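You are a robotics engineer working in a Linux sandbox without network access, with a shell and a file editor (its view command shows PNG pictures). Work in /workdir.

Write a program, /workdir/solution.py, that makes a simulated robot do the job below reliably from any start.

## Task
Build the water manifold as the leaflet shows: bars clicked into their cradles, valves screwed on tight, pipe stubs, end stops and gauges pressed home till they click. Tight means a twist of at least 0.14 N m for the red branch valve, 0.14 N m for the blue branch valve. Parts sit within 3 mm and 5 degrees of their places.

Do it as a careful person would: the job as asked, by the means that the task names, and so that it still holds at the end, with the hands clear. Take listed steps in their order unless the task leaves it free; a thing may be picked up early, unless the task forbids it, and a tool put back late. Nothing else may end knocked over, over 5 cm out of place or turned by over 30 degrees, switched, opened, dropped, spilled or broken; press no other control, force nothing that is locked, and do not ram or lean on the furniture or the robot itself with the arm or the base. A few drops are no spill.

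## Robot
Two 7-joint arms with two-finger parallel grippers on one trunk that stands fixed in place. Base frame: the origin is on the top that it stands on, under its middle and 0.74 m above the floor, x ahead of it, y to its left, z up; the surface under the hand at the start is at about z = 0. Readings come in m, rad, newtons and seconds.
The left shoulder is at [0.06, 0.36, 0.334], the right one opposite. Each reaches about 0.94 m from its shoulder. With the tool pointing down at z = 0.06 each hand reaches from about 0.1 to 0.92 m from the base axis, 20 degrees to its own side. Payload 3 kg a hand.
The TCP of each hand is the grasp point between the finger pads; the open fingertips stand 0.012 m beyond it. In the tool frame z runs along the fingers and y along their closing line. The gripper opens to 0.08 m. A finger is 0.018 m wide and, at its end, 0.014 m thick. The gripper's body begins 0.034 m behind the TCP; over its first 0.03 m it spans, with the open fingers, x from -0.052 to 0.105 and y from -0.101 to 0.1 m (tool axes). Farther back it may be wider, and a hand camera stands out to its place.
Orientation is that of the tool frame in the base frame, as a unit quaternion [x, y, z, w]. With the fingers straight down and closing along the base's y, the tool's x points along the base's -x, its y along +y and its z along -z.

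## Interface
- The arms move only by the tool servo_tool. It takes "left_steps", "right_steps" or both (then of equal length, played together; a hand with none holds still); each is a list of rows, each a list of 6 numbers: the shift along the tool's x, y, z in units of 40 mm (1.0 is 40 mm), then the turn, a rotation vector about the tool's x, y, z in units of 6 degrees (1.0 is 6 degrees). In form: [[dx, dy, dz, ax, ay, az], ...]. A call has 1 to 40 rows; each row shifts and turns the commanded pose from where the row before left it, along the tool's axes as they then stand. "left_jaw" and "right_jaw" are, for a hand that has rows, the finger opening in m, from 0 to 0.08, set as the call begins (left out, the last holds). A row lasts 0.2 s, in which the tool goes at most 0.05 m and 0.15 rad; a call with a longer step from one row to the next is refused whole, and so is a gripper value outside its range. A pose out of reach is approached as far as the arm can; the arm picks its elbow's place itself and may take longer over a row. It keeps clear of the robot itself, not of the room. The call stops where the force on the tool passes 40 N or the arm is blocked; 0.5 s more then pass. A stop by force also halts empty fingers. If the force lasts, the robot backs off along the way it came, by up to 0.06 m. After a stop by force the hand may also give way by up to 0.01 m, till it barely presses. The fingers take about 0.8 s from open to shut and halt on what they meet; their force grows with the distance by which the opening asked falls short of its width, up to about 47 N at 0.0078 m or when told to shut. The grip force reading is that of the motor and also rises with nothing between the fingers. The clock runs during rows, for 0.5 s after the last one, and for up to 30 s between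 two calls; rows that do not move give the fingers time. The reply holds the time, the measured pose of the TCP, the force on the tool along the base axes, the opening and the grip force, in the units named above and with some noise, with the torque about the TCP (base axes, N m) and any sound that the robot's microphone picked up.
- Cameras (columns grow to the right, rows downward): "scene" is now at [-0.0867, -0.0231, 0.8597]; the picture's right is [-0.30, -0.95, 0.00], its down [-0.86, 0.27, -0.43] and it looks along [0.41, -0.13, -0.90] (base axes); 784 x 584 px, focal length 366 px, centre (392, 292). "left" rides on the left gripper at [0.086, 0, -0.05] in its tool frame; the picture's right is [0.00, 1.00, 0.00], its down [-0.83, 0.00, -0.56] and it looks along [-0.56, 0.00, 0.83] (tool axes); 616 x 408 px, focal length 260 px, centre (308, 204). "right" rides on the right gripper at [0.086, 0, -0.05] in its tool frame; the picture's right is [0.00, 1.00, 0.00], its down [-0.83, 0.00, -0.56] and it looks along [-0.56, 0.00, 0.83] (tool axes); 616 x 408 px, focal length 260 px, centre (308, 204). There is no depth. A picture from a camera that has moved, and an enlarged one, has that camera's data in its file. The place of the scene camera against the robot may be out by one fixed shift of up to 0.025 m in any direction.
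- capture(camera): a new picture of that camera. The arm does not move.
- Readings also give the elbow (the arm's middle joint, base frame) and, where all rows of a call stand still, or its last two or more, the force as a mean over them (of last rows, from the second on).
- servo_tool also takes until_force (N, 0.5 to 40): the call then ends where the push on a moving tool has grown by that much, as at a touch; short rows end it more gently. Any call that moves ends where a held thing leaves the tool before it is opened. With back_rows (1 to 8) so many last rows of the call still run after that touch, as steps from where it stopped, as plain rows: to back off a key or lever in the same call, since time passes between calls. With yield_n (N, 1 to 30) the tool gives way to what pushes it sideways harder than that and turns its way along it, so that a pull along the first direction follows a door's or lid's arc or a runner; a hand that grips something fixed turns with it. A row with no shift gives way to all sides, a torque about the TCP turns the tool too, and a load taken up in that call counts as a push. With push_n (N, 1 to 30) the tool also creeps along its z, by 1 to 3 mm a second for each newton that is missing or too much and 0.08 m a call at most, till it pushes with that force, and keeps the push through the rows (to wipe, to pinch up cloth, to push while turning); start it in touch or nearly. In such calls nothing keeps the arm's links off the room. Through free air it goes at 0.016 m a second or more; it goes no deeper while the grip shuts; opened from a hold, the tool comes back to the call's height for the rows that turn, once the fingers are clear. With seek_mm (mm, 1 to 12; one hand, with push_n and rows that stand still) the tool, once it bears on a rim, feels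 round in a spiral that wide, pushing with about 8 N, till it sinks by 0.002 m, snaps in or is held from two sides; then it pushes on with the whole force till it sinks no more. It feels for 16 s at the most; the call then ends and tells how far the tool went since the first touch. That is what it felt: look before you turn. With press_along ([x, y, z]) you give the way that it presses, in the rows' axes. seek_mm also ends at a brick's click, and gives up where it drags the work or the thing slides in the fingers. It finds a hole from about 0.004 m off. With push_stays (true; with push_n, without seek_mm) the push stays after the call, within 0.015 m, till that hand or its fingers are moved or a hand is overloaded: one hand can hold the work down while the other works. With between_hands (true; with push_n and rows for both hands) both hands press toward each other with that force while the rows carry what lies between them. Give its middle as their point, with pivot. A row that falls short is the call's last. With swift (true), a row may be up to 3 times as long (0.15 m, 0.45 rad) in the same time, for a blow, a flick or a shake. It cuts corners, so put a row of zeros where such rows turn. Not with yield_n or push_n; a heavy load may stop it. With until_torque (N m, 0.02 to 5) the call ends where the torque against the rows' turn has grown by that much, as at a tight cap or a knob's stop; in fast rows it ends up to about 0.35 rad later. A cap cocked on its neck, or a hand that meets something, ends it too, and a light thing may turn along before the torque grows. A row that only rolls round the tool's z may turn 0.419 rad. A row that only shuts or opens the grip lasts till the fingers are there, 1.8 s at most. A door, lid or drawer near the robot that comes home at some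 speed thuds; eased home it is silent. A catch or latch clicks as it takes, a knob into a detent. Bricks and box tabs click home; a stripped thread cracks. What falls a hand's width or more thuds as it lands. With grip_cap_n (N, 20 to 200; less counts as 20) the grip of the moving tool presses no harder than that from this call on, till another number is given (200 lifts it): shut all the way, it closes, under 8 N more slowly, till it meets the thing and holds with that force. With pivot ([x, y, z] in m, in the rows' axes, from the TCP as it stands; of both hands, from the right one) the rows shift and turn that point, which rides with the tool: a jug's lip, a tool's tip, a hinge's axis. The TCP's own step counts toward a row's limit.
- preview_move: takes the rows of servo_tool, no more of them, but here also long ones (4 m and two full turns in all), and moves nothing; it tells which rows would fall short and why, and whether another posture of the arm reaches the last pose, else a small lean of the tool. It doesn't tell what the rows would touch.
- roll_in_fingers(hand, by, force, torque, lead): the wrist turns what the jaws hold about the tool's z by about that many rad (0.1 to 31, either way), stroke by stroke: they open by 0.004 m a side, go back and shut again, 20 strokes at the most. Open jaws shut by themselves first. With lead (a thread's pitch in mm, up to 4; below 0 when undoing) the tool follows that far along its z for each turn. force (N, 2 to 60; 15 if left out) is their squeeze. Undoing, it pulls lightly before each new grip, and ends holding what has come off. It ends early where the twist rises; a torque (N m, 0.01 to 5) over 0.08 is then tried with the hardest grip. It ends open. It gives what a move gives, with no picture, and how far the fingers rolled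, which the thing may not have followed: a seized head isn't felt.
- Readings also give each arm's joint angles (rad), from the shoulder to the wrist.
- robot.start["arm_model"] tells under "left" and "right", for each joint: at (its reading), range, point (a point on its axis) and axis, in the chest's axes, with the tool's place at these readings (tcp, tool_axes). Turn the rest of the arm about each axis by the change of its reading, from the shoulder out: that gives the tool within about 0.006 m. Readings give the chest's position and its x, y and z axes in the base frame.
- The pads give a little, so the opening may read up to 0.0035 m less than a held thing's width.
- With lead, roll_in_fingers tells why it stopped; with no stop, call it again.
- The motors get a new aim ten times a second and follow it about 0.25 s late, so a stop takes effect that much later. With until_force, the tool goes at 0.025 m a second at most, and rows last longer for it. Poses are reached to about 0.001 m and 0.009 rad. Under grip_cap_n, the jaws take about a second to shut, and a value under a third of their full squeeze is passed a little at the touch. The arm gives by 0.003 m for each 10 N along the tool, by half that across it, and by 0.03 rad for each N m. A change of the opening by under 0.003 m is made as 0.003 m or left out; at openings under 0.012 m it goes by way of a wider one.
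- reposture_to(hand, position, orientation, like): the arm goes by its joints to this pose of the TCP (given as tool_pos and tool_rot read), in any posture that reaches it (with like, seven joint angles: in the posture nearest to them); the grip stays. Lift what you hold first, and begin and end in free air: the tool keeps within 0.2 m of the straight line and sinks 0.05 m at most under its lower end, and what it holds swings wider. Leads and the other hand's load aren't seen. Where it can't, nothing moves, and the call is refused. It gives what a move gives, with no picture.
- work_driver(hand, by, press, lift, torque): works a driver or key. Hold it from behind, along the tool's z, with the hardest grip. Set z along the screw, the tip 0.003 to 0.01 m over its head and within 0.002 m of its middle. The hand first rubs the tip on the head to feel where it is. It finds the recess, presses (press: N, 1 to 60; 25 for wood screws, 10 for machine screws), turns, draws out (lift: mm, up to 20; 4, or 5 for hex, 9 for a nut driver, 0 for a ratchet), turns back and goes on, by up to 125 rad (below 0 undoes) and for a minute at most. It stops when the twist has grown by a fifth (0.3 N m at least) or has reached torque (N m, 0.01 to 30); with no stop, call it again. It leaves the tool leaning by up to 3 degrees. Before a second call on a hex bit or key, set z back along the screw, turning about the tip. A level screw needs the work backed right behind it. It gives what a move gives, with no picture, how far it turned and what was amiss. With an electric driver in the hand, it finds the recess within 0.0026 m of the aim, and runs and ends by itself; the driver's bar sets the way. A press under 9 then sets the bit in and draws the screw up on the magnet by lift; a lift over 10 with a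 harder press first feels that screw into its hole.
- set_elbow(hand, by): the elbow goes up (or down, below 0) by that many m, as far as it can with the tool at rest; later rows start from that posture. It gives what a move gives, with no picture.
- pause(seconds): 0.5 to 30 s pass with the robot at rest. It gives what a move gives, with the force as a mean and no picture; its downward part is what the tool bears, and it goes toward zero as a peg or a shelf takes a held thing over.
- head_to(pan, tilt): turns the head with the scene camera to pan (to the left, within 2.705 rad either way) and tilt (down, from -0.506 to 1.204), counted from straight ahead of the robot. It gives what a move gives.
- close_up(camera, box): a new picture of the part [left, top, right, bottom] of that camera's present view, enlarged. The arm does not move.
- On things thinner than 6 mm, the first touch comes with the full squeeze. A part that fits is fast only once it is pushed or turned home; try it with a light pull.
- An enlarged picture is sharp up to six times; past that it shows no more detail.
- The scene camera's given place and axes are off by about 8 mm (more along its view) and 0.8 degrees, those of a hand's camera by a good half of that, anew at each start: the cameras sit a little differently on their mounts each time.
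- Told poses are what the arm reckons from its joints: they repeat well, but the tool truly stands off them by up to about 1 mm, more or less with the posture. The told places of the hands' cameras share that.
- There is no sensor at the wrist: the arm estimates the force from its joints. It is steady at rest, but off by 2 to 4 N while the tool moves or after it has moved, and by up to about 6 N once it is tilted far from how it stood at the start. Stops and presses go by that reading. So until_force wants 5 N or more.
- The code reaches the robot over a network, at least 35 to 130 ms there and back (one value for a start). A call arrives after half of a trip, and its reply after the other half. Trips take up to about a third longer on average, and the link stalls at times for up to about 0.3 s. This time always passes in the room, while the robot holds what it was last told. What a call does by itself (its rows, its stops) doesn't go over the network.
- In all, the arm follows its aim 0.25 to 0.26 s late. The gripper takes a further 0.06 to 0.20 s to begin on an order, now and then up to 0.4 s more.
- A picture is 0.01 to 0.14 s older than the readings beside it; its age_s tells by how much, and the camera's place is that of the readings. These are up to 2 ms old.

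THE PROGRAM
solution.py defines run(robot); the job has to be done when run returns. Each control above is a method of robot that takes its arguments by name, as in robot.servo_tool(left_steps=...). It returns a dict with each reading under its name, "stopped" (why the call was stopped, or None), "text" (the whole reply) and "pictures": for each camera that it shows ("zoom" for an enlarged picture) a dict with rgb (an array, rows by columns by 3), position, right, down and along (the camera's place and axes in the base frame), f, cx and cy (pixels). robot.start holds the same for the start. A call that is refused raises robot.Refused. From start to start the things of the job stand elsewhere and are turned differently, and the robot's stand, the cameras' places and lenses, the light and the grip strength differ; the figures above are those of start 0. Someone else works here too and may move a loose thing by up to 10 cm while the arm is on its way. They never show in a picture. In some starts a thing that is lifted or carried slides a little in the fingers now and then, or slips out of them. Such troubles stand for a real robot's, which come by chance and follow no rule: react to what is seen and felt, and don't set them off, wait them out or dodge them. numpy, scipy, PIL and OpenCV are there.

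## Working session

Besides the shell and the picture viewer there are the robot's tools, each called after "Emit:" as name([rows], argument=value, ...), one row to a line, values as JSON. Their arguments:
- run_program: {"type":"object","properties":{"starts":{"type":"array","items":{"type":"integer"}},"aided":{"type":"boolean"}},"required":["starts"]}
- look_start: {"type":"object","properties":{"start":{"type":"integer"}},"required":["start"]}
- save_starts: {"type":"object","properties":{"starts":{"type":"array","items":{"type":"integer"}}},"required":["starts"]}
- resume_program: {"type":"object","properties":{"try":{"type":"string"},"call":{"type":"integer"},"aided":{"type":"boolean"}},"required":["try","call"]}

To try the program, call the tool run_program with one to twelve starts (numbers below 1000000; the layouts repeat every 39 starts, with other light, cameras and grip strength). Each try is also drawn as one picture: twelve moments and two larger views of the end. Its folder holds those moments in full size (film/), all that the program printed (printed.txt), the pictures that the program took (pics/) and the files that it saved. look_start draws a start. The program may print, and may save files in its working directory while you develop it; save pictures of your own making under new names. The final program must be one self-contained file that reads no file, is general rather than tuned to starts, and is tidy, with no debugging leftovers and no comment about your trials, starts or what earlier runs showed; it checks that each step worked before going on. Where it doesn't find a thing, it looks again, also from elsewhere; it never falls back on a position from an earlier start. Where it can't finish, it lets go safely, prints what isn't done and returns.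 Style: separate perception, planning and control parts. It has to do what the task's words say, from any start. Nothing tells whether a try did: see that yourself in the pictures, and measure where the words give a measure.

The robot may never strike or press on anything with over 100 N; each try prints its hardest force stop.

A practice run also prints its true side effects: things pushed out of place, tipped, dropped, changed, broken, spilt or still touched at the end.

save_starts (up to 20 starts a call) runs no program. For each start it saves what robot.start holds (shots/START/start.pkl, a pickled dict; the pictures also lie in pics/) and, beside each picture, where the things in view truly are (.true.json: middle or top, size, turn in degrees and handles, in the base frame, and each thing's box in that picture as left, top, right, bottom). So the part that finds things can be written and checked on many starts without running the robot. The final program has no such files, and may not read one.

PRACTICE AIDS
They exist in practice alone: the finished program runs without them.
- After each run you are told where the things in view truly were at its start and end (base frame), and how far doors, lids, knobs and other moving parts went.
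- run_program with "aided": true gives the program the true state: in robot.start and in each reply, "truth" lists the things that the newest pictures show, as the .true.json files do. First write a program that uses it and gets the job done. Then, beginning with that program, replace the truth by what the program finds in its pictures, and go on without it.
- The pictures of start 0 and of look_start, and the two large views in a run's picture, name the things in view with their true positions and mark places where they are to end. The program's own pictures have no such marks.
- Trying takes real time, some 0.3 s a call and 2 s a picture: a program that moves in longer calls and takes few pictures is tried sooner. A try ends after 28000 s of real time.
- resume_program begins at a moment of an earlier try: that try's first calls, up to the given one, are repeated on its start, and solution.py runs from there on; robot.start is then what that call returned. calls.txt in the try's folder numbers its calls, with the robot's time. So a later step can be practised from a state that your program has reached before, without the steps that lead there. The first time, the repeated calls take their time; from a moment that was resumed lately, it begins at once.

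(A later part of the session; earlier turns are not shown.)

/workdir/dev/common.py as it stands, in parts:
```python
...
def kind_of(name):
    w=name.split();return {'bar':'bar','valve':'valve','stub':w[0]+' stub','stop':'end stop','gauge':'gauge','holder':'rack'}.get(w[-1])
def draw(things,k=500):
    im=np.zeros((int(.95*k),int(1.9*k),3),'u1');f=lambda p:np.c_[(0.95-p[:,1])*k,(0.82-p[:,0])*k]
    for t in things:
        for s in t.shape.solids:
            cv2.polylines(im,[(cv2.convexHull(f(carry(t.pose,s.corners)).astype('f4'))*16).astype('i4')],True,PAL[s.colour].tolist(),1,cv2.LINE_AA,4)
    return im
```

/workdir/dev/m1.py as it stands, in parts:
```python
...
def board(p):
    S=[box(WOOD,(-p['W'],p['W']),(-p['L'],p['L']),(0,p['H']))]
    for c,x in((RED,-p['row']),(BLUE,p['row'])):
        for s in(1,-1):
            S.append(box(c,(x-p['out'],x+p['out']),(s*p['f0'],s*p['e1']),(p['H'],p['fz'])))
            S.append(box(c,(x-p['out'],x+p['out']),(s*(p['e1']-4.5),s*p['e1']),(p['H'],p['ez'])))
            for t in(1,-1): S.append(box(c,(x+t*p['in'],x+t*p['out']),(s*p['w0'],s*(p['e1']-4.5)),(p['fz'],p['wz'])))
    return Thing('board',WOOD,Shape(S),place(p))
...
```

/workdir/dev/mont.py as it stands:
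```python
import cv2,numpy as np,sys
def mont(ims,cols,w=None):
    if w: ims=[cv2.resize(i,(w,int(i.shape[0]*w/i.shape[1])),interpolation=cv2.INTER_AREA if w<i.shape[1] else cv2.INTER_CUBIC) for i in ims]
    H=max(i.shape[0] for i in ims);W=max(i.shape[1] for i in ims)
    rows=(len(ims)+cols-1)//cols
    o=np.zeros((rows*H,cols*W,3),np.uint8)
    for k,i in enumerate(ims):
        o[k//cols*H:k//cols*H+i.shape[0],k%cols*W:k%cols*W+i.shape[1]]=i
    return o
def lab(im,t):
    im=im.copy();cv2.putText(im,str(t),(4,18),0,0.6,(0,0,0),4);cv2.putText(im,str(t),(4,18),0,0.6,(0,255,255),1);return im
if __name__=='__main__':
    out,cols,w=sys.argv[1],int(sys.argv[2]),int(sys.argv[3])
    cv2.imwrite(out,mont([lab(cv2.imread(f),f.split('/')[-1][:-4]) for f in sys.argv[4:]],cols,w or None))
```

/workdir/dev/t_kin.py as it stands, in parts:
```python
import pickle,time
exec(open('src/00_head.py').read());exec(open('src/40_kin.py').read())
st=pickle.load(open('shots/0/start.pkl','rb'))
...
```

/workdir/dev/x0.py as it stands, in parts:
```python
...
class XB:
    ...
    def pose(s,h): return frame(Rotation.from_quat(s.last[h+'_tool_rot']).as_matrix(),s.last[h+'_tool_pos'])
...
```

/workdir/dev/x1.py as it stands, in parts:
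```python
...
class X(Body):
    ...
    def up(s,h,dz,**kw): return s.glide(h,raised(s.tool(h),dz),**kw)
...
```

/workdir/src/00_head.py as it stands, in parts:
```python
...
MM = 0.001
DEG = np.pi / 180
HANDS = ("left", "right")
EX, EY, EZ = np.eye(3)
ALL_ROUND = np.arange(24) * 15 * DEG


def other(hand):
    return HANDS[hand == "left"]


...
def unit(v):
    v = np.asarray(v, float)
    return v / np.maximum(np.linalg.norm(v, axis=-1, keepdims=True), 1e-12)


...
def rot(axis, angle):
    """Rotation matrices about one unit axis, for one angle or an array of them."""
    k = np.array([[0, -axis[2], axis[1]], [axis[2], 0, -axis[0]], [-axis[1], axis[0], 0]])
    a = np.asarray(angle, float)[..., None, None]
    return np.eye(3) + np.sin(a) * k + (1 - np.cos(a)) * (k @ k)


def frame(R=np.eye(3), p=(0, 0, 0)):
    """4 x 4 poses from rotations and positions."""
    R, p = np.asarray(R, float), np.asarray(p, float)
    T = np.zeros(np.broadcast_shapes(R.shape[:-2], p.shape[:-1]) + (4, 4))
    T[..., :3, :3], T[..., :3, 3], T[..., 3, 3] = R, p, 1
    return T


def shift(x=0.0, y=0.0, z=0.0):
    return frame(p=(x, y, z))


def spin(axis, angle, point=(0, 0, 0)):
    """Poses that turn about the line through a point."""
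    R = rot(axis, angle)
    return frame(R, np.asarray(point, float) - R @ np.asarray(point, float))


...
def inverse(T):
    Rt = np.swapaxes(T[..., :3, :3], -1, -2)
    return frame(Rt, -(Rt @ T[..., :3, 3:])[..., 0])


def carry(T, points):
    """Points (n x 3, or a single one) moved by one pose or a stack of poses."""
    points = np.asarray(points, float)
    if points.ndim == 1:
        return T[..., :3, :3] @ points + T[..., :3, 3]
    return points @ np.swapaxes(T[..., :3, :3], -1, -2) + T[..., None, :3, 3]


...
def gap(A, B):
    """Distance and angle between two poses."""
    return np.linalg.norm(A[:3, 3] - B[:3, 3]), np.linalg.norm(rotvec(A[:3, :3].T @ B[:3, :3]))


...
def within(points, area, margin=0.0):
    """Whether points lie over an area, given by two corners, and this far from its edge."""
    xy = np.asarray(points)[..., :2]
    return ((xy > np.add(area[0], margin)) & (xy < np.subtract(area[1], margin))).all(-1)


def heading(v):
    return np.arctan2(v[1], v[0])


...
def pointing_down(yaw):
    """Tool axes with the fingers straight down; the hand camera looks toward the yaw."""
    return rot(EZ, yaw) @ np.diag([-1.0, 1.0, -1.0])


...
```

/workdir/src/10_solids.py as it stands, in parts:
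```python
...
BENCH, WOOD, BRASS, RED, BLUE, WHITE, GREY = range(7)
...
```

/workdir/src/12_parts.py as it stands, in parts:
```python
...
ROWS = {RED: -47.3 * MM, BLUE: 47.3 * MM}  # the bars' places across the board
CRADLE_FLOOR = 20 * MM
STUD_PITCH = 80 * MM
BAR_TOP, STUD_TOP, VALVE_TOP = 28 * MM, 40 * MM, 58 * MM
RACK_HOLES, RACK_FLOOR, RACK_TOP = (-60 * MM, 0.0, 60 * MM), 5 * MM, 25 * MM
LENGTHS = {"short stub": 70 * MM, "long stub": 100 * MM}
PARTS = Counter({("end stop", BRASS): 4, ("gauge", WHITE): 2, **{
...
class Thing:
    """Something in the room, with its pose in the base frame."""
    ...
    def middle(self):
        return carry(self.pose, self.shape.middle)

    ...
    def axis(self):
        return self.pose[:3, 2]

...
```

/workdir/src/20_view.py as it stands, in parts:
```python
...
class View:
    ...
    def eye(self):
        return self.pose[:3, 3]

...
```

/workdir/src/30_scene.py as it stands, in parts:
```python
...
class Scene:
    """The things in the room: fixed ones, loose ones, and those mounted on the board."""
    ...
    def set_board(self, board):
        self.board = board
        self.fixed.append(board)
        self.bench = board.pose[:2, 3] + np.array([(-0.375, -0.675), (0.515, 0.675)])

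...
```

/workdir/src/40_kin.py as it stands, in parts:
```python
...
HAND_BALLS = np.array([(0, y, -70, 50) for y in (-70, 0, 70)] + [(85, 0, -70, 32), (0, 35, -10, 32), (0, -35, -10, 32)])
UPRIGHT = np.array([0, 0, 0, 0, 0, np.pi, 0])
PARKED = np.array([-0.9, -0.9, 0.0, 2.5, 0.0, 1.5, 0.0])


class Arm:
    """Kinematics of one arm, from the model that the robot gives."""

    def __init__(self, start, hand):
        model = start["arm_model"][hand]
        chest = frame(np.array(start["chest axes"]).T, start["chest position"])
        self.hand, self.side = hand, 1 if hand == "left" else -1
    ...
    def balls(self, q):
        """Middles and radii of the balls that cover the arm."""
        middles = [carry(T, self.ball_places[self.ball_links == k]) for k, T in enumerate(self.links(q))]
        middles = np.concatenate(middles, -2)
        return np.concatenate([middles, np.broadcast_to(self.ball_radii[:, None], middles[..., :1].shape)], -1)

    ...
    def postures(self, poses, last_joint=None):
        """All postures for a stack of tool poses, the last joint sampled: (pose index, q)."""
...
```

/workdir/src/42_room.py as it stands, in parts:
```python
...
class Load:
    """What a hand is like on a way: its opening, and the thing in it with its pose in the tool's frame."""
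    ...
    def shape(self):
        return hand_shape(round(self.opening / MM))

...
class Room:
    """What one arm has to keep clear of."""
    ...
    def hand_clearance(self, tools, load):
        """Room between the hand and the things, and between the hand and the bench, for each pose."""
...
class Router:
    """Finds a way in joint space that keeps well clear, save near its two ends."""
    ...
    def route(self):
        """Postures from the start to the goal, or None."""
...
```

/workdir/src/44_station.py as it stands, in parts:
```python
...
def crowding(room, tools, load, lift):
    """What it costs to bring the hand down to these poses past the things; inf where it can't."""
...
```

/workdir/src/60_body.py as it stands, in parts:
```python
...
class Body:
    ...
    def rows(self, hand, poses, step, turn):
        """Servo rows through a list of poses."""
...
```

```bash
cd /workdir && cat > src/46_grasp.py <<'E'


# ======================================================================================
# Planning: ways to take hold
# ======================================================================================

# How high on a part's axis the TCP lies when it takes the part from above, and the width there.
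TOP_GRIPS = {"bar": (41.5 * MM, 20 * MM), "valve": (57 * MM, 24.5 * MM), "short stub": (60 * MM, 16 * MM),
             "long stub": (90 * MM, 16 * MM), "end stop": (18 * MM, 24.8 * MM), "gauge": (33 * MM, 42 * MM)}
LEANS = np.array([0, 15, -15, 30, -30, 45]) * DEG
RIGHTING_LEANS = np.array([44, 39, 48, -28, -23, -31]) * DEG


@dataclass
class Grasp:
    """A tool pose in which a hand takes a thing as it rests."""
    tool: np.ndarray
    width: float
    cost: float

    @property
    def opening(self):
        return min(self.width + 13 * MM, 80 * MM)


def standing(thing):
    return thing.axis[2] > 0.9


def finger_reach(lean):
    """How far the fingertips of a leaning hand stand below its TCP, and beside it."""
    c, s = np.cos(lean), abs(np.sin(lean))
    return 12 * MM * c + 9 * MM * s, 12 * MM * s + 9 * MM * c


def grasp_at(place, floor, yaw, lean, width, cost):
    """A grasp with the hand leant toward the yaw (which lifts its camera) and its fingertips above a floor."""
    height = max(place[2], floor + finger_reach(lean)[0] + 1.8 * MM)
    return Grasp(frame(pointing_down(yaw) @ rot(EY, lean), (*place[:2], height)), width, cost)


def grasps_from_above(thing, floor):
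    """Grasps of the upper end of a thing that stands on either end."""
    height, width = TOP_GRIPS[thing.kind]
    leans, cost = LEANS, 0.0
    if thing.kind == "bar":
        floor, cost = floor + BAR_TOP - 0.5 * MM, 3.0
    elif not standing(thing):
        height, width = 5 * MM, 30 * MM if thing.kind == "valve" else 24.8 * MM
        leans = np.r_[LEANS, 50 * DEG, 58 * DEG]
    place = carry(thing.pose, height * EZ)
    return [grasp_at(place, floor, yaw, lean, width, cost + 5 * abs(lean)) for lean in leans for yaw in ALL_ROUND]


def grasps_across(thing, floor, place, width, direction, cost):
    """Grasps whose fingers close square to a direction."""
    return [grasp_at(carry(thing.pose, place), floor, heading(direction) + turn, lean, width, cost + 5 * abs(lean))
            for turn in (0, np.pi) for lean in LEANS]


def righting_grasps(thing, floor):
    """Grasps of a lying thing's top end, leant so that a quarter turn of the hand stands it up."""
    height, width = TOP_GRIPS[thing.kind]
    found = []
    for lean in RIGHTING_LEANS:
        beside = finger_reach(lean)[1]
        along = {"bar": BAR_TOP + 2 * MM + beside, "valve": 45.8 * MM + beside, "end stop": 22 * MM}.get(thing.kind, height)
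        found.append(grasp_at(carry(thing.pose, along * EZ), floor, heading(thing.axis) + np.pi * (lean < 0), lean,
                              width, 4 * abs(lean - (44 if lean > 0 else -28) * DEG) + (lean < 0)))
    return found


def grasps(thing):
    """All the ways to take a thing, whatever stands round it."""
    floor, length = thing.points[:, 2].min(), thing.shape.corners[:, 2].max()
    lengthwise, endwise = thing.pose[:3, 0], np.cross(thing.axis, EZ)
    if abs(thing.axis[2]) > 0.8:
        found = grasps_from_above(thing, floor)
        for x in (0, 20, -20, 40, -40, 60, -60) if thing.kind == "bar" else ():
            found += grasps_across(thing, floor, (x * MM, 0, 18 * MM), 28 * MM, lengthwise, (x / 28) ** 2)
        return found
    found = righting_grasps(thing, floor)
    if thing.kind == "bar":
        for x, height in ((0, STUD_TOP), (40 * MM, BAR_TOP), (-40 * MM, BAR_TOP), (55 * MM, BAR_TOP), (-55 * MM, BAR_TOP)):
            found += grasps_across(thing, floor, (x, 0, height / 2), height, lengthwise, (x / 0.028) ** 2)
        return found
    height, width = TOP_GRIPS[thing.kind]
    found += grasps_across(thing, floor, (0, 0, height if thing.kind in ("valve", "gauge") else length / 2), width, thing.axis, 1)
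    if thing.kind == "valve" and abs(lengthwise[2]) < 0.3:
        found += grasps_across(thing, floor, (5.6 * MM, 0, 28 * MM), 37 * MM, thing.axis, 1)
    if length < 72 * MM:
        found += grasps_across(thing, floor, (0, 0, length / 2), length, endwise, 1.5)
    return found
E
cat > src/48_plan.py <<'E'


# ======================================================================================
# Planning: the leaflet's steps, and the moves that take a part to its place
# ======================================================================================

# How far each part's lower end lies under the rim of what it goes on, when it is home.
DEPTHS = {"bar": 15.5 * MM, "valve": STUD_TOP - BAR_TOP, "short stub": 20 * MM, "long stub": 20 * MM,
          "end stop": 19.5 * MM, "gauge": 19.5 * MM}
PICK_LIFT = 0.07


@dataclass(eq=False)
class Place:
    """Where a part belongs, on which other place, and how far that step has got."""
    part: Thing
    base: "Place" = None
    done: bool = False

    @property
    def goals(self):
        """The poses that are as good as the part's own."""
        turns = {"bar": (0, np.pi), "valve": (0,)}.get(self.part.kind, ALL_ROUND)
        return self.part.pose @ spin(EZ, np.array(turns))


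def leaflet_steps(board):
    """The places in the leaflet's order; the long stubs go at opposite ends of the two rows."""
    places = []

    def add(kind, colour, pose, base):
        places.append(Place(Thing(kind, colour, pose), base))
        return places[-1]
    for colour, x in reversed(ROWS.items()):
        bar = add("bar", colour, board.pose @ shift(x, 0, CRADLE_FLOOR) @ spin(EZ, np.pi / 2), None)
        for k in (-1, 0, 1):
            valve = add("valve", colour, bar.part.pose @ shift(k * STUD_PITCH, 0, BAR_TOP) @ spin(EZ, np.pi / 2), bar)
            kind = "long stub" if k == (1 if colour == RED else -1) else "short stub"
            stub = add(kind, colour, valve.part.pose @ shift(z=VALVE_TOP - DEPTHS[kind]), valve)
            cap = ("gauge", WHITE) if kind == "long stub" else ("end stop", BRASS)
            add(*cap, stub.part.pose @ shift(z=LENGTHS[kind] - DEPTHS[cap[0]]), stub)
    return sorted(places, key=lambda p: list(DEPTHS).index(p.part.kind))


@dataclass
class Move:
    """One hand takes a thing and puts it in a new pose, on the bench or at its place."""
    thing: Thing
    grasp: Grasp
    pick: Station
    drop: Station
    mounts: bool

    @functools.cached_property
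    def hold(self):
        return inverse(self.grasp.tool) @ self.thing.pose

    @property
    def cost(self):
        return self.grasp.cost + self.pick.cost + self.drop.cost + 5 * self.mounts * lean_of(self.drop.tool)


def lean_of(tools):
    return np.arccos(np.clip(-tools[..., 2, 2], -1, 1))


def unreadiness(pose):
    """How many quarter turns it takes to stand a thing up."""
    return int(pose[2, 2] < 0.8) + int(pose[2, 2] < -0.8)


class Planner:
    """Chooses the next move from what is known of the room."""

    def __init__(self, arms, scene):
        self.arms, self.scene, self.shunned = arms, scene, []
        self.postures = {hand: PARKED for hand in HANDS}

    def room(self, hand, things):
        return Room(self.arms[hand], things, self.arms[other(hand)].balls(PARKED), self.scene.bench)

    def stations(self, room, tools, opening, lift):
        """Stations for some tool poses; those near ones that did not work out cost more."""
        found = stations(room, np.array(tools).reshape(-1, 4, 4), Load(opening), lift, self.postures[room.arm.hand])
        for station, bad in itertools.product(filter(None, found), self.shunned):
            distance, angle = gap(station.tool, bad.tool)
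            station.cost += 3 * (station.hand == bad.hand and distance < 0.03 and angle < 0.5)
        return found

    def picks(self, hand, thing, others):
        """The grasps that a hand can get to, with their stations, the best first."""
        room, found = self.room(hand, others + [thing]), []
        for opening, group in itertools.groupby(sorted(grasps(thing), key=lambda g: g.width), lambda g: g.opening):
            group = list(group)
            found += zip(group, self.stations(room, [g.tool for g in group], opening, PICK_LIFT))
        return sorted((p for p in found if p[1]), key=lambda p: p[0].cost + p[1].cost)

    def moves(self, room, thing, options, lift, mounts):
        """Moves for a list of options, each a grasp, its station, the tool pose to end in, and a cost."""
        found = []
        for opening in {option[0].opening for option in options}:
            group = [option for option in options if option[0].opening == opening]
            for (grasp, pick, _, cost), drop in zip(group, self.stations(room, [o[2] for o in group], opening, lift)):
                if drop:
                    drop.cost += cost
                    found.append(Move(thing, grasp, pick, drop, mounts))
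        return sorted(found, key=lambda move: move.cost)

    def mountings(self, room, thing, picks, place):
        most_lean = (31 if thing.kind in ("bar", "valve") else 63) * DEG
        options = [(grasp, pick, tool, 0.0) for grasp, pick in picks
                   for tool in place.goals @ inverse(thing.pose) @ grasp.tool
                   if lean_of(tool) < most_lean and abs(tool[2, 1]) < 0.1]
        return self.moves(room, thing, options[:150], DEPTHS[thing.kind] + 0.03, True)

    def spots(self, room, thing, count=7):
        """Open places on the bench in easy reach of the arm and of the board, with their costs."""
        grid = np.stack(np.meshgrid(*(np.arange(a, b, 0.02) for a, b in zip(*self.scene.bench))), -1).reshape(-1, 2)
        grid = grid[within(grid, self.scene.bench, thing.shape.radius + 0.05) & (grid[:, 0] > 0.17)]
        free = KDTree(room.points[:, :2]).query(grid)[0]
        nearest = min(self.arms.values(), key=lambda arm: np.linalg.norm(arm.foot - self.scene.board.middle))
        cost = 4 * np.exp(-(free - 0.04) / 0.03) + np.linalg.norm(grid - thing.middle[:2], axis=1)
        for arm, weight in ((room.arm, 1.0), (nearest, 0.4)):
            cost += weight * ((np.linalg.norm(grid - arm.foot[:2], axis=1) - 0.45) / 0.2) ** 2
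        cost[free < 0.04] = np.inf
        found = []
        while len(found) < count and np.isfinite(cost.min()):
            found.append((grid[cost.argmin()], cost.min()))
            cost[np.linalg.norm(grid - found[-1][0], axis=1) < 0.09] = np.inf
        return found

    @staticmethod
    def rested(thing, grasp, righted):
        """The tool pose that sets a thing down over the origin, turned toward upright or as it was."""
        turn = np.eye(4)
        if righted and thing.axis[2] < -0.8:
            turn = spin(grasp.tool[:3, 1], -80 * DEG * np.sign(grasp.tool[2, 0]))
        elif righted:
            turn = spin(unit(np.cross(thing.axis, EZ)), np.arccos(thing.axis[2]))
        tool, corners = turn @ grasp.tool, carry(turn, thing.points)
        hand = carry(tool, Load(grasp.opening).shape.corners)[:, 2].min() - 1.8 * MM
        fall = corners[:, 2].min() - hand
        if fall > (1 if thing.kind in ("bar", "valve") and unreadiness(turn @ thing.pose) == 0 else 6) * MM:
            return None
        return shift(*-carry(turn, thing.middle)[:2], -min(hand, corners[:, 2].min())) @ tool

    def set_downs(self, room, thing, picks, righted):
        options, spots = [], self.spots(room, thing)
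        rests = [(grasp, pick, self.rested(thing, grasp, righted)) for grasp, pick in picks]
        for grasp, pick, rest in [r for r in rests if r[2] is not None and abs(r[2][2, 1]) < 0.1][:4]:
            points = Load(grasp.opening, thing, inverse(grasp.tool) @ thing.pose).points
            for (spot, cost), yaw in itertools.product(spots, ALL_ROUND[::2]):
                tool = shift(*spot) @ spin(EZ, yaw) @ rest
                free = room.nearest(carry(tool, points), 0.06).min()
                if free > 0.015:
                    options.append((grasp, pick, tool, cost + 2 * np.exp(-(free - 0.015) / 0.015)))
        return self.moves(room, thing, options, 0.05, False)

    @staticmethod
    def passable(room, move):
        """Whether the thing can be carried from the one station to the other."""
        load = Load(move.grasp.width, move.thing, move.hold)
        return Router(room, load, move.pick.posture, move.drop.posture).route() is not None

    def plan(self, thing, place, others, depth=3):
        """The first of up to `depth` moves that take a thing to its place; with no place, just out of the way."""
        rooms = {hand: self.room(hand, others) for hand in HANDS}
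        picks = {hand: self.picks(hand, thing, others) for hand in HANDS}
        if place:
            moves = [m for hand in HANDS for m in self.mountings(rooms[hand], thing, picks[hand], place)[:2]]
            for move in sorted(moves, key=lambda m: m.cost):
                if self.passable(rooms[move.pick.hand], move):
                    return move
        if depth == 1 or (thing.kind in LENGTHS and not place):
            return None
        for righted in (True, False)[standing(thing):]:
            moves = [self.set_downs(rooms[hand], thing, picks[hand], righted) for hand in HANDS]
            for move in sorted((m for some in moves for m in varied(some)), key=lambda m: m.cost):
                moved = Thing(thing.kind, thing.colour, move.drop.tool @ move.hold)
                left = depth - 1 + (thing.axis[2] < -0.8)
                if self.passable(rooms[move.pick.hand], move) and (not place or self.plan(moved, place, others, left)):
                    return move
        return None

    def next_move(self, place):
        """A move for the handiest part of the right kind, else one that clears a neighbour away."""
        things = self.scene.things
        parts = [t for t in self.scene.loose if (t.kind, t.colour) == (place.part.kind, place.part.colour)]
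        parts.sort(key=lambda t: (unreadiness(t.pose), np.linalg.norm(t.middle - place.part.middle)))
        neighbours = [t for t in self.scene.loose if t.kind != "rack" and t not in parts and any(
            np.linalg.norm(t.middle - part.middle) < 0.06 + part.shape.radius + t.shape.radius for part in parts)]
        for thing in parts + neighbours:
            move = self.plan(thing, place if thing in parts else None, [t for t in things if t is not thing])
            if move:
                return move
        return None


def varied(moves, count=3):
    """The best few of some sorted moves that differ in where or how they put a thing down."""
    found = []
    for move in moves:
        if len(found) < count and all(np.dot(gap(move.drop.tool, m.drop.tool), (12, 0.7)) > 1 for m in found):
            found.append(move)
    return found
E
python3 - <<'E'
def sub(p,a,b,n=1):
    s=open(p).read();assert a in s,(p,a);open(p,'w').write(s.replace(a,b,n))
sub('src/62_pilot.py','''PARKED = np.array([-0.9, -0.9, 0.0, 2.5, 0.0, 1.5, 0.0])
ALL_ROUND = np.arange(24) * 15 * DEG


def other(hand):
    return HANDS[hand == "left"]


''','')
sub('src/00_head.py','''EX, EY, EZ = np.eye(3)
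''','''EX, EY, EZ = np.eye(3)
ALL_ROUND = np.arange(24) * 15 * DEG


def other(hand):
    return HANDS[hand == "left"]
''')
sub('src/40_kin.py','''UPRIGHT = np.array([0, 0, 0, 0, 0, np.pi, 0])
''','''UPRIGHT = np.array([0, 0, 0, 0, 0, np.pi, 0])
PARKED = np.array([-0.9, -0.9, 0.0, 2.5, 0.0, 1.5, 0.0])
''')
E
cat > dev/t_plan.py <<'E'
from common import *
def scene_of(s):
    start=pickle.load(open('/workdir/shots/%d/start.pkl'%s,'rb'));arms={h:Arm(start,h) for h in HANDS}
    sc=Scene([a.foot for a in arms.values()]);sc.unseen=[]
    for t in [Thing(*t) for t in pickle.load(open('/workdir/v/scene%d.pkl'%s,'rb'))]:
        if t.kind=='board': sc.set_board(t)
        elif t.kind=='leaflet': sc.fixed.append(t)
        elif t.kind not in('mast','arm foot'): sc.loose.append(t)
    return arms,sc
def dry(arms,sc,only=None):
    P=Planner(arms,sc);out=[]
    for place in leaflet_steps(sc.board):
        if only and place.part.kind not in only: continue
        for k in range(5):
            t0=time.time();m=P.next_move(place);dt=time.time()-t0
            if m is None: out.append('FAIL '+str(place.part));sc.mounted.append(place.part);break
            out.append('%s%s%s %d>%d c%.0f%s'%(m.pick.hand[0].upper(),{RED:'r',BLUE:'b'}.get(m.thing.colour,''),m.thing.kind[:2],round(lean_of(m.pick.tool)/DEG)*np.sign(m.pick.tool[2,0]),round(lean_of(m.drop.tool)/DEG)*np.sign(m.drop.tool[2,0]),m.cost,' t%.0f'%dt if dt>8 else '')+('' if m.mounts else '~'))
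            P.postures[m.pick.hand]=m.drop.posture;P.postures[other(m.pick.hand)]=PARKED
            if m.mounts: sc.loose.remove(m.thing);sc.mounted.append(place.part);break
            m.thing.pose=m.drop.tool@m.hold
    return out
if __name__=='__main__':
  for s in map(int,sys.argv[1:]):
    t0=time.time();out=dry(*scene_of(s));print(s,round(time.time()-t0),' | '.join(out),flush=True)
E
python3 dev/t_plan.py 6 7 > v/a.txt 2>&1 & python3 dev/t_plan.py 8 9 > v/b.txt 2>&1; wait; cat v/a.txt v/b.txt
```

```text
Traceback (most recent call last):
  File "/workdir/dev/t_plan.py", line 24, in <module>
    t0=time.time();out=dry(*scene_of(s));print(s,round(time.time()-t0),' | '.join(out),flush=True)
                       ~~~^^^^^^^^^^^^^^
  File "/workdir/dev/t_plan.py", line 15, in dry
    t0=time.time();m=P.next_move(place);dt=time.time()-t0
                     ~~~~~~~~~~~^^^^^^^
  File "/workdir/src/48_plan.py", line 193, in next_move
    move = self.plan(thing, place if thing in parts else None, [t for t in things if t is not thing])
  File "/workdir/src/48_plan.py", line 176, in plan
    for righted in (True, False)[standing(thing):]:
                   ~~~~~~~~~~~~~^^^^^^^^^^^^^^^^^^
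TypeError: slice indices must be integers or None or have an __index__ method
Traceback (most recent call last):
  File "/workdir/dev/t_plan.py", line 24, in <module>
    t0=time.time();out=dry(*scene_of(s));print(s,round(time.time()-t0),' | '.join(out),flush=True)
                       ~~~^^^^^^^^^^^^^^
  File "/workdir/dev/t_plan.py", line 15, in dry
    t0=time.time();m=P.next_move(place);dt=time.time()-t0
                     ~~~~~~~~~~~^^^^^^^
  File "/workdir/src/48_plan.py", line 193, in next_move
    move = self.plan(thing, place if thing in parts else None, [t for t in things if t is not thing])
  File "/workdir/src/48_plan.py", line 176, in plan
    for righted in (True, False)[standing(thing):]:
                   ~~~~~~~~~~~~~^^^^^^^^^^^^^^^^^^
TypeError: slice indices must be integers or None or have an __index__ method
```

```bash
cd /workdir && sed -i 's/    return thing.axis\[2\] > 0.9$/    return bool(thing.axis[2] > 0.9)/' src/46_grasp.py && grep -n "racked" -A1 src/12_parts.py | head -4; python3 dev/t_plan.py 6 7 > v/a.txt 2>&1 & python3 dev/t_plan.py 8 9 > v/b.txt 2>&1; wait; cat v/a.txt v/b.txt
```

```text
140:    def racked(self):
141-        return self.kind in LENGTHS and self.axis[2] > 0.9 and self.pose[2, 3] > RACK_FLOOR / 2
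6 57 Rbba -31>59 c9~ | Rbba 0>0 c2 | Lrba 0>0 c11 | Rbva 44>-46 c5~ | Rbva 0>0 c3 | Rbva -15>75 c9~ | Rbva 0>0 c2 | FAIL blue valve | Lrva 0>0 c3 | Rrva -30>60 c9~ | Rrva 0>0 c5 | Lrva 39>-51 c11~ | Rrva 0>0 c3 | Rbsh 0>0 c2 | Rbsh 0>0 c2 | Lrsh 0>0 c2 | Lrsh 0>0 c2 | Rblo 0>0 c3 | Rrlo 0>0 c2 | Ren 0>0 c3 | Ren 0>0 c2 | Len 0>0 c3 t13 | Ren 0>0 c5 | Lga 0>0 c3 | Rga 0>0 c2
7 100 Rbba -31>59 c12~ | Rbba 0>0 c4 | Lrba 0>0 c5 t10 | Rbva -15>-15 c6~ | Rbva -15>75 c10~ | Rbva 0>0 c4 | Rbva -15>75 c11~ | Rbva 0>0 c4 | Rbva -23>67 c7~ | Rbva 0>0 c2 | Lrva 0>0 c3 | Lrva -15>75 c9~ | Lrva 0>0 c2 | Lrva -15>75 c9~ | Lrva 0>0 c2 | Rbsh 0>0 c3 | Rbsh 0>0 c2 | Lrsh 0>0 c3 | Lrsh 0>0 c2 | Rblo 0>0 c4 | Lrlo 0>0 c2 | Len 0>0 c2 | Ren 0>0 c3 | Len 0>0 c3 t24 | FAIL end stop | Lga 0>0 c2 | Rga 0>0 c4
8 63 Rbba 15>15 c9~ | Rbba -31>59 c8~ | Rbba 0>0 c4 | Lrba 0>0 c4 | Rbva 0>0 c4~ | Rbva -23>67 c9~ | Rbva 0>0 c4 | Rbva 39>-51 c8~ | Rbva 0>0 c3 | Rbva 44>-46 c5~ | Rbva 0>0 c2 | Lrva 0>0 c3 | Rrva -15>75 c11~ | Rrva -15>-15 c8 | Rrva 44>-46 c6~ | Lrva 0>0 c4 | Rbsh 0>0 c3 | Rbsh 0>0 c2 | Lrsh 0>0 c3 | Lrsh 0>0 c2 | Rblo 0>0 c3 | Lrlo 0>0 c2 | Ren 0>0 c4 | Ren 0>0 c3 | Ren 30>30 c9 | Len 0>0 c3 | Lga 0>0 c2 | Rga 15>15 c5
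9 150 Rbba 48>-42 c7~ | Rbba 15>15 c11 | Lrba 0>0 c5 | Rbva 44>-46 c5~ | Rbva 0>0 c4 | Rbva -15>75 c8~ | Rbva 0>0 c4 | Ren 0>0 c2~ | FAIL blue valve | Lrva 44>-46 c5~ | Lrva 0>0 c3 | Rrva 0>0 c5 t16~ | Rrva 44>-46 c5~ | Lrva 0>0 c5 | Len 0>0 c3~ | FAIL red valve | Rbsh 0>0 c4 | Rbsh 0>0 c2 | Lrsh 0>0 c3 | Lrsh 0>0 c2 | Rblo 0>0 c3 | Lrlo 0>0 c2 | Len 0>0 c2 | Len 0>0 c2 | FAIL end stop | FAIL end stop | Lga 0>0 c2 | Rga 0>0 c5
```

```bash
cd /workdir && cat > dev/t_dbg.py <<'E'
from t_plan import *
import t_plan
def why(P,place):
    things=P.scene.things
    for t in [t for t in P.scene.loose if (t.kind,t.colour)==(place.part.kind,place.part.colour)]:
        others=[o for o in things if o is not t];print(t,t.middle.round(3),t.axis.round(1))
        for h in HANDS:
            room=P.room(h,others);pk=P.picks(h,t,others);mo=P.mountings(room,t,pk,place)
            r=P.room(h,things);cr=np.array([crowding(r,g.tool[None],Load(g.opening),PICK_LIFT)[0] for g in grasps(t)])
            print(' ',h,'free',np.isfinite(cr).sum(),'/',len(cr),'picks',len(pk),'mount',len(mo),[P.passable(room,m) for m in mo[:2]],[(len(sd),[P.passable(room,m) for m in varied(sd)]) for rr in(True,False)[standing(t):] for sd in [P.set_downs(room,t,pk,rr)]])
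old=Planner.next_move
def nm(P,place):
    m=old(P,place)
    if m is None or m.thing.kind!=place.part.kind: why(P,place)
    return m
Planner.next_move=nm
for s in map(int,sys.argv[1:]): print(s);dry(*scene_of(s))
E
python3 dev/t_dbg.py 6 7 > v/a.txt 2>&1 & python3 dev/t_dbg.py 9 > v/b.txt 2>&1; wait; cat v/a.txt v/b.txt
```

```text
6
blue valve [ 0.301 -0.326  0.014] [0.7 0.7 0. ]
  left free 0 / 42 picks 0 mount 0 [] [(0, []), (0, [])]
  right free 0 / 42 picks 0 mount 0 [] [(0, []), (0, [])]
7
end stop [ 0.508 -0.521  0.012] [0. 0. 1.]
  left free 101 / 144 picks 0 mount 0 [] [(0, [])]
  right free 101 / 144 picks 97 mount 0 [] [(334, [True, True, True])]
9
blue valve [ 0.36  -0.426  0.014] [0.8 0.6 0. ]
  left free 0 / 42 picks 0 mount 0 [] [(0, []), (0, [])]
  right free 0 / 42 picks 0 mount 0 [] [(0, []), (0, [])]
blue valve [ 0.36  -0.426  0.014] [0.8 0.6 0. ]
  left free 0 / 42 picks 0 mount 0 [] [(0, []), (0, [])]
  right free 0 / 42 picks 0 mount 0 [] [(0, []), (0, [])]
red valve [ 0.327 -0.08   0.014] [ 1.  -0.2  0. ]
  left free 0 / 42 picks 0 mount 0 [] [(0, []), (0, [])]
  right free 0 / 42 picks 0 mount 0 [] [(0, []), (0, [])]
red valve [ 0.327 -0.08   0.014] [ 1.  -0.2  0. ]
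  left free 0 / 42 picks 0 mount 0 [] [(0, []), (0, [])]
  right free 0 / 42 picks 0 mount 0 [] [(0, []), (0, [])]
end stop [ 0.537 -0.523  0.012] [0. 0. 1.]
  left free 144 / 144 picks 0 mount 0 [] [(0, [])]
  right free 144 / 144 picks 142 mount 0 [] [(312, [True, True, True])]
end stop [ 0.181 -0.805  0.012] [0. 0. 1.]
  left free 144 / 144 picks 0 mount 0 [] [(0, [])]
  right free 144 / 144 picks 141 mount 0 [] [(336, [True, True, True])]
end stop [ 0.537 -0.523  0.012] [0. 0. 1.]
  left free 144 / 144 picks 0 mount 0 [] [(0, [])]
  right free 144 / 144 picks 142 mount 0 [] [(312, [True, True, True])]
end stop [ 0.181 -0.805  0.012] [0. 0. 1.]
  left free 144 / 144 picks 0 mount 0 [] [(0, [])]
  right free 144 / 144 picks 141 mount 0 [] [(336, [True, True, True])]
```

```bash
cd /workdir && python3 - <<'E'
def sub(p,a,b,n=1):
    s=open(p).read();assert a in s,(p,a);open(p,'w').write(s.replace(a,b,n))
p='src/48_plan.py'
sub(p,'''        return self.grasp.cost + self.pick.cost + self.drop.cost + 5 * self.mounts * lean_of(self.drop.tool)
''','''        return self.grasp.cost + self.pick.cost + self.drop.cost
''')
sub(p,'''        options = [(grasp, pick, tool, 0.0) for grasp''','''        options = [(grasp, pick, tool, 5 * lean_of(tool)) for grasp''')
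sub(p,'''    def spots(self, room, thing, count=7):
        """Open places on the bench in easy reach of the arm and of the board, with their costs."""''','''    def fitters(self, place, others):
        """The arms that can work at a place."""
        above = carry(place.part.pose, TOP_GRIPS[place.part.kind][0] * EZ)
        tools = frame(pointing_down(ALL_ROUND), above)
        return [arm for hand, arm in self.arms.items()
                if sum(map(bool, self.stations(self.room(hand, others), tools, 0.04, 0.05))) > 3]

    def spots(self, room, thing, fitters, count=7):
        """Open places on the bench in easy reach of the arm and of one that goes on, with their costs."""
        def stretch(arm):
            return ((np.linalg.norm(grid - arm.foot[:2], axis=1) - 0.45) / 0.2) ** 2''')
sub(p,'''        nearest = min(self.arms.values(), key=lambda arm: np.linalg.norm(arm.foot - self.scene.board.middle))
''','')
sub(p,'''        for arm, weight in ((room.arm, 1.0), (nearest, 0.4)):
            cost += weight * ((np.linalg.norm(grid - arm.foot[:2], axis=1) - 0.45) / 0.2) ** 2
''','''        cost += stretch(room.arm) + np.min([stretch(arm) for arm in fitters or [room.arm]], axis=0)
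''')
sub(p,'''    def set_downs(self, room, thing, picks, righted):
        options, spots = [], self.spots(room, thing)
        rests = [(grasp, pick, self.rested(thing, grasp, righted)) for grasp, pick in picks]
        for grasp, pick, rest in [r for r in rests if r[2] is not None and abs(r[2][2, 1]) < 0.1][:4]:
''','''    def set_downs(self, room, thing, picks, righted, fitters):
        options, spots = [], self.spots(room, thing, fitters)
        rests = [(grasp, pick, self.rested(thing, grasp, righted)) for grasp, pick in picks]
        rests = [(grasp, pick, rest, 15 * max(lean_of(rest) - 56 * DEG, 0)) for grasp, pick, rest in rests
                 if rest is not None and abs(rest[2, 1]) < 0.1 and lean_of(rest) < 70 * DEG]
        for grasp, pick, rest, steep in sorted(rests, key=lambda r: r[0].cost + r[1].cost + r[3])[:4]:
''')
sub(p,"tool, cost + 2 * np.exp","tool, steep + cost + 2 * np.exp")
sub(p,'''        for righted in (True, False)[standing(thing):]:
            moves = [self.set_downs(rooms[hand], thing, picks[hand], righted) for hand in HANDS]''','''        fitters = self.fitters(place, others) if place else []
        for righted in (False,) if standing(thing) else (True, False):
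            moves = [self.set_downs(rooms[hand], thing, picks[hand], righted, fitters) for hand in HANDS]''')
sub(p,'''        for thing in parts + neighbours:
            move = self.plan(thing, place if thing in parts else None, [t for t in things if t is not thing])
            if move:
                return move
        return None
''','''        tries = [(t, place, 1) for t in parts if standing(t)] + [(t, place, 3) for t in parts] + [(t, None, 2) for t in neighbours]
        return next(filter(None, (self.plan(thing, goal, without(things, thing), depth) for thing, goal, depth in tries)), None)

    def hemmed_in(self, places):
        """The loose parts that the manifold will keep the hands from once it has grown."""
        order = list(DEPTHS)
        for thing in self.scene.loose:
            if thing.kind in order and thing.kind not in LENGTHS:
                built = [p.part for p in places if order.index(p.part.kind) <= order.index(thing.kind)]
                if self.scene.board.shape.distance(carry(inverse(self.scene.board.pose), thing.points)).min() < 0.09:
                    others = self.scene.fixed + built
                    costs = [g.cost + s.cost for hand in HANDS for g, s in self.picks(hand, thing, others)]
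                    if min(costs, default=np.inf) > 7:
                        yield thing


def without(things, thing):
    return [t for t in things if t is not thing]
''')
sub('dev/t_plan.py','''    for place in leaflet_steps(sc.board):
''','''    places=leaflet_steps(sc.board)
    for t in list(P.hemmed_in(places)):
        m=P.plan(t,None,without(sc.things,t),2);out.append('HEM %s %s'%(t,m and round(m.cost)))
        if m: m.thing.pose=m.drop.tool@m.hold
    for place in places:
''')
sub('dev/t_dbg.py',"P.set_downs(room,t,pk,rr)","P.set_downs(room,t,pk,rr,P.fitters(place,others))")
E
python3 dev/t_plan.py 6 7 10 11 > v/a.txt 2>&1 & python3 dev/t_plan.py 8 9 12 13 > v/b.txt 2>&1; wait; cat v/a.txt v/b.txt | sed 's/ 0>0//g'
```

```text
6 61 HEM red bar 11 | HEM blue valve None | Rbba -31>59 c10~ | Rbba c2 | Lrba c3 | Rbva 44>-46 c5~ | Rbva c3 | Rbva c4~ | Rbva 44>-46 c4~ | Rbva c2 | FAIL blue valve | Lrva c3 | Lrva -30>60 c9~ | Lrva c2 | Lrva 39>-51 c10 t8~ | Lrva c2 | Rbsh c2 | Rbsh c2 | Lrsh c2 | Lrsh c2 | Rblo c3 | Rrlo c2 | Ren c3 | Ren c2 | Len c3 | Ren c5 | Lga c3 | Rga c2
7 98 Rbba -31>59 c13~ | Rbba c4 | Lrba c5 t10 | Rbva -15>-15 c6~ | Rbva c5~ | Rbva c5~ | Rbva -30>60 c11~ | Rbva c4 | Rbva 39>-51 c8~ | Rbva c4 | Rbva -30>60 c10~ | Rbva c2 | Lrva c3 | Lrva -23>67 c11~ | Lrva c2 | Lrva c4~ | Rrva 44>-46 c6~ | Lrva 15>15 c6 | Rbsh c3 | Rbsh c2 | Lrsh c3 | Lrsh c2 | Rblo c4 | Lrlo c2 | Len c2 | Ren c3 | Len c3 | Ren c4~ | Len 15>15 c6 | Lga c2 | Rga c4
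10 94 Rbba 48>-42 c5~ | Rbba c4 | Lrba c3 | Rbva c4~ | Rbva c7~ | Rbva 39>-51 c8~ | Rbva c4 | Rbva -30>60 c12~ | Rbva c3 | Rbva 44>-46 c5~ | Rbva c2 | Lrva c4 t9 | Lrva c5~ | Lrva 39>-51 c6~ | Lrva c2 | Lrva -31>59 c8~ | Lrva c2 | Rbsh c3 | Rbsh c2 | Lrsh c3 | Lrsh c2 | Rblo c4 | Lrlo c2 | Ren c4 | Ren c3 | Len c3 | Ren c4 t8~ | Len c3 | Lga c2 | Rga c4
11 78 Rbba 48>-42 c7~ | Rbba c4 | Rrba c5 | Lbva 39>-51 c7~ | Lbva c2 | Rbva 44>-46 c7~ | Rbva c3 | Rbva c4~ | Rbva 44>-46 c6~ | Rbva c2 | Lrva c5~ | Lrva 44>-46 c5~ | Lrva c2 | Lrva 44>-46 c8~ | Lrva c2 | Lrva -30>60 c10~ | Lrva c2 | Rbsh c2 | Rbsh c2 | Lrsh c2 | Lrsh c2 | Rblo c3 | Rrlo c2 | Ren c2 | Ren c2 | Len c3 | Ren c5 | Lga c2 | Rga 15>15 c5
8 73 HEM blue bar 9 | Rbba 48>-42 c8~ | Rbba c4 | Lrba c4 | Rbva c4~ | Rbva -30>60 c12~ | Rbva c4 | Rbva 39>-51 c8~ | Rbva c4 | Rbva 44>-46 c5~ | Rbva c2 | Lrva c3 | Lrva c4 t9~ | Rrva 44>-46 c6~ | Lrva c4 | Rrva 44>-46 c6~ | Lrva c4 | Rbsh c3 | Rbsh c2 | Lrsh c3 | Lrsh c2 | Rblo c3 | Lrlo c2 | Ren c4 | Ren c3 | Ren 30>30 c9 | Len c3 | Lga c2 | Rga 15>15 c5
9 91 HEM blue valve None | HEM red valve None | Rbba 48>-42 c7~ | Rbba c7 | Lrba c5 | Rbva 44>-46 c5~ | Rbva c4 | Rbva -30>60 c11~ | Rbva c3 | Ren c2~ | FAIL blue valve | Lrva 44>-46 c5~ | Lrva c3 | Rrva c5 t17~ | Rrva 44>-46 c5 t8~ | Lrva c5 | Len c2~ | FAIL red valve | Rbsh c4 | Rbsh c2 | Lrsh c3 | Lrsh c2 | Rblo c3 | Lrlo c2 | Len c2 | Ren c3 | Len c3 | Ren c4~ | Len c3 | Lga c2 | Rga c5
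12 50 Rbba 48>-42 c8~ | Rbba c3 | Lrba c5 | Rbva 44>-46 c5~ | Lbva c3 | Lbva 39>-51 c7~ | Lbva c2 | Rbva 44>-46 c7~ | Rbva c2 | Lrva c4 | Lrva -28>62 c9~ | Lrva c2 | Lrva 44>-46 c6~ | Lrva c2 | Lbsh c3 | Rbsh c3 | Lrsh c2 | Lrsh c2 | Rblo c3 | Rrlo c2 | Ren c3 | Ren c2 | Len c4 | Ren c5 | Lga c2 | Rga c2
13 86 HEM blue valve None | Rbba c7~ | Rbba 48>-42 c7~ | Rbba c4 | Lrba c5 | Rbva -30>60 c14~ | Rbva c4 | Rbva 44>-46 c5~ | Rbva c3 | Rrva c5~ | FAIL blue valve | Lrva c5~ | Rrva 44>-46 c5~ | Rrva c8 | Lrva 44>-46 c7~ | Lrva c2 | Lrva -30>60 c11~ | Lrva c2 | Rbsh c4 | Rbsh c3 | Lrsh c3 | Lrsh c2 | Rblo c3 | Lrlo c2 | Ren c4 | Ren c3 | Len c3 | Ren c4~ | Len c3 | Lga c2 | Rga c5
```

```bash
cd /workdir && cat > dev/t_dbg2.py <<'E'
from t_plan import *
ims=[]
for s,x,y in((6,.301,-.326),(9,.36,-.426),(9,.327,-.08),(13,.432,-.249)):
    arms,sc=scene_of(s);t=min(sc.loose,key=lambda t:np.linalg.norm(t.middle[:2]-(x,y)));P=Planner(arms,sc)
    near=[o for o in sc.things if np.linalg.norm(o.middle-t.middle)<.3];rows=[]
    for g in grasps(t):
        c=[(P.room('right',[o]).hand_clearance(g.tool[None],Load(g.opening))[0][0],o.kind) for o in near]
        rows.append((round(min(c)[0]*1000,1),min(c)[1],round(g.width*1000),round(lean_of(g.tool)/DEG)))
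    print(s,sorted(rows)[::-1][:9])
    k=2000;im=draw(near,k);c=((0.95-t.middle[1])*k,(0.82-t.middle[0])*k);ims.append(cv2.getRectSubPix(im,(360,360),c))
cv2.imwrite('v/m.png',np.hstack(ims))
E
python3 dev/t_dbg2.py | sed 's/np.float64//g'
```

```text
6 [((-5.1), 'board', 37, 15), ((-5.1), 'board', 37, 15), ((-5.2), 'board', 24, 45), ((-5.5), 'board', 37, 45), ((-5.5), 'board', 37, 30), ((-5.5), 'board', 37, 15), ((-5.5), 'board', 37, 15), ((-5.5), 'board', 37, 0), ((-5.5), 'board', 37, 0)]
9 [((-4.6), 'board', 58, 30), ((-5.0), 'board', 24, 45), ((-5.1), 'board', 24, 30), ((-5.1), 'board', 24, 30), ((-5.4), 'board', 24, 31), ((-5.7), 'board', 24, 28), ((-5.9), 'board', 37, 30), ((-5.9), 'board', 37, 30), ((-6.0), 'board', 58, 45)]
9 [((1.6), 'board', 58, 30), ((1.1), 'board', 58, 15), ((1.1), 'board', 58, 15), ((0.8), 'board', 58, 0), ((0.8), 'board', 58, 0), ((-0.8), 'board', 58, 30), ((-1.2), 'board', 58, 45), ((-1.3), 'board', 58, 15), ((-1.3), 'board', 58, 15)]
13 [((-4.3), 'board', 37, 45), ((-4.4), 'board', 37, 30), ((-5.1), 'board', 37, 15), ((-5.1), 'board', 37, 15), ((-5.3), 'board', 24, 30), ((-5.3), 'board', 24, 15), ((-5.3), 'board', 24, 15), ((-5.4), 'board', 24, 0), ((-5.4), 'board', 24, 0)]
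```

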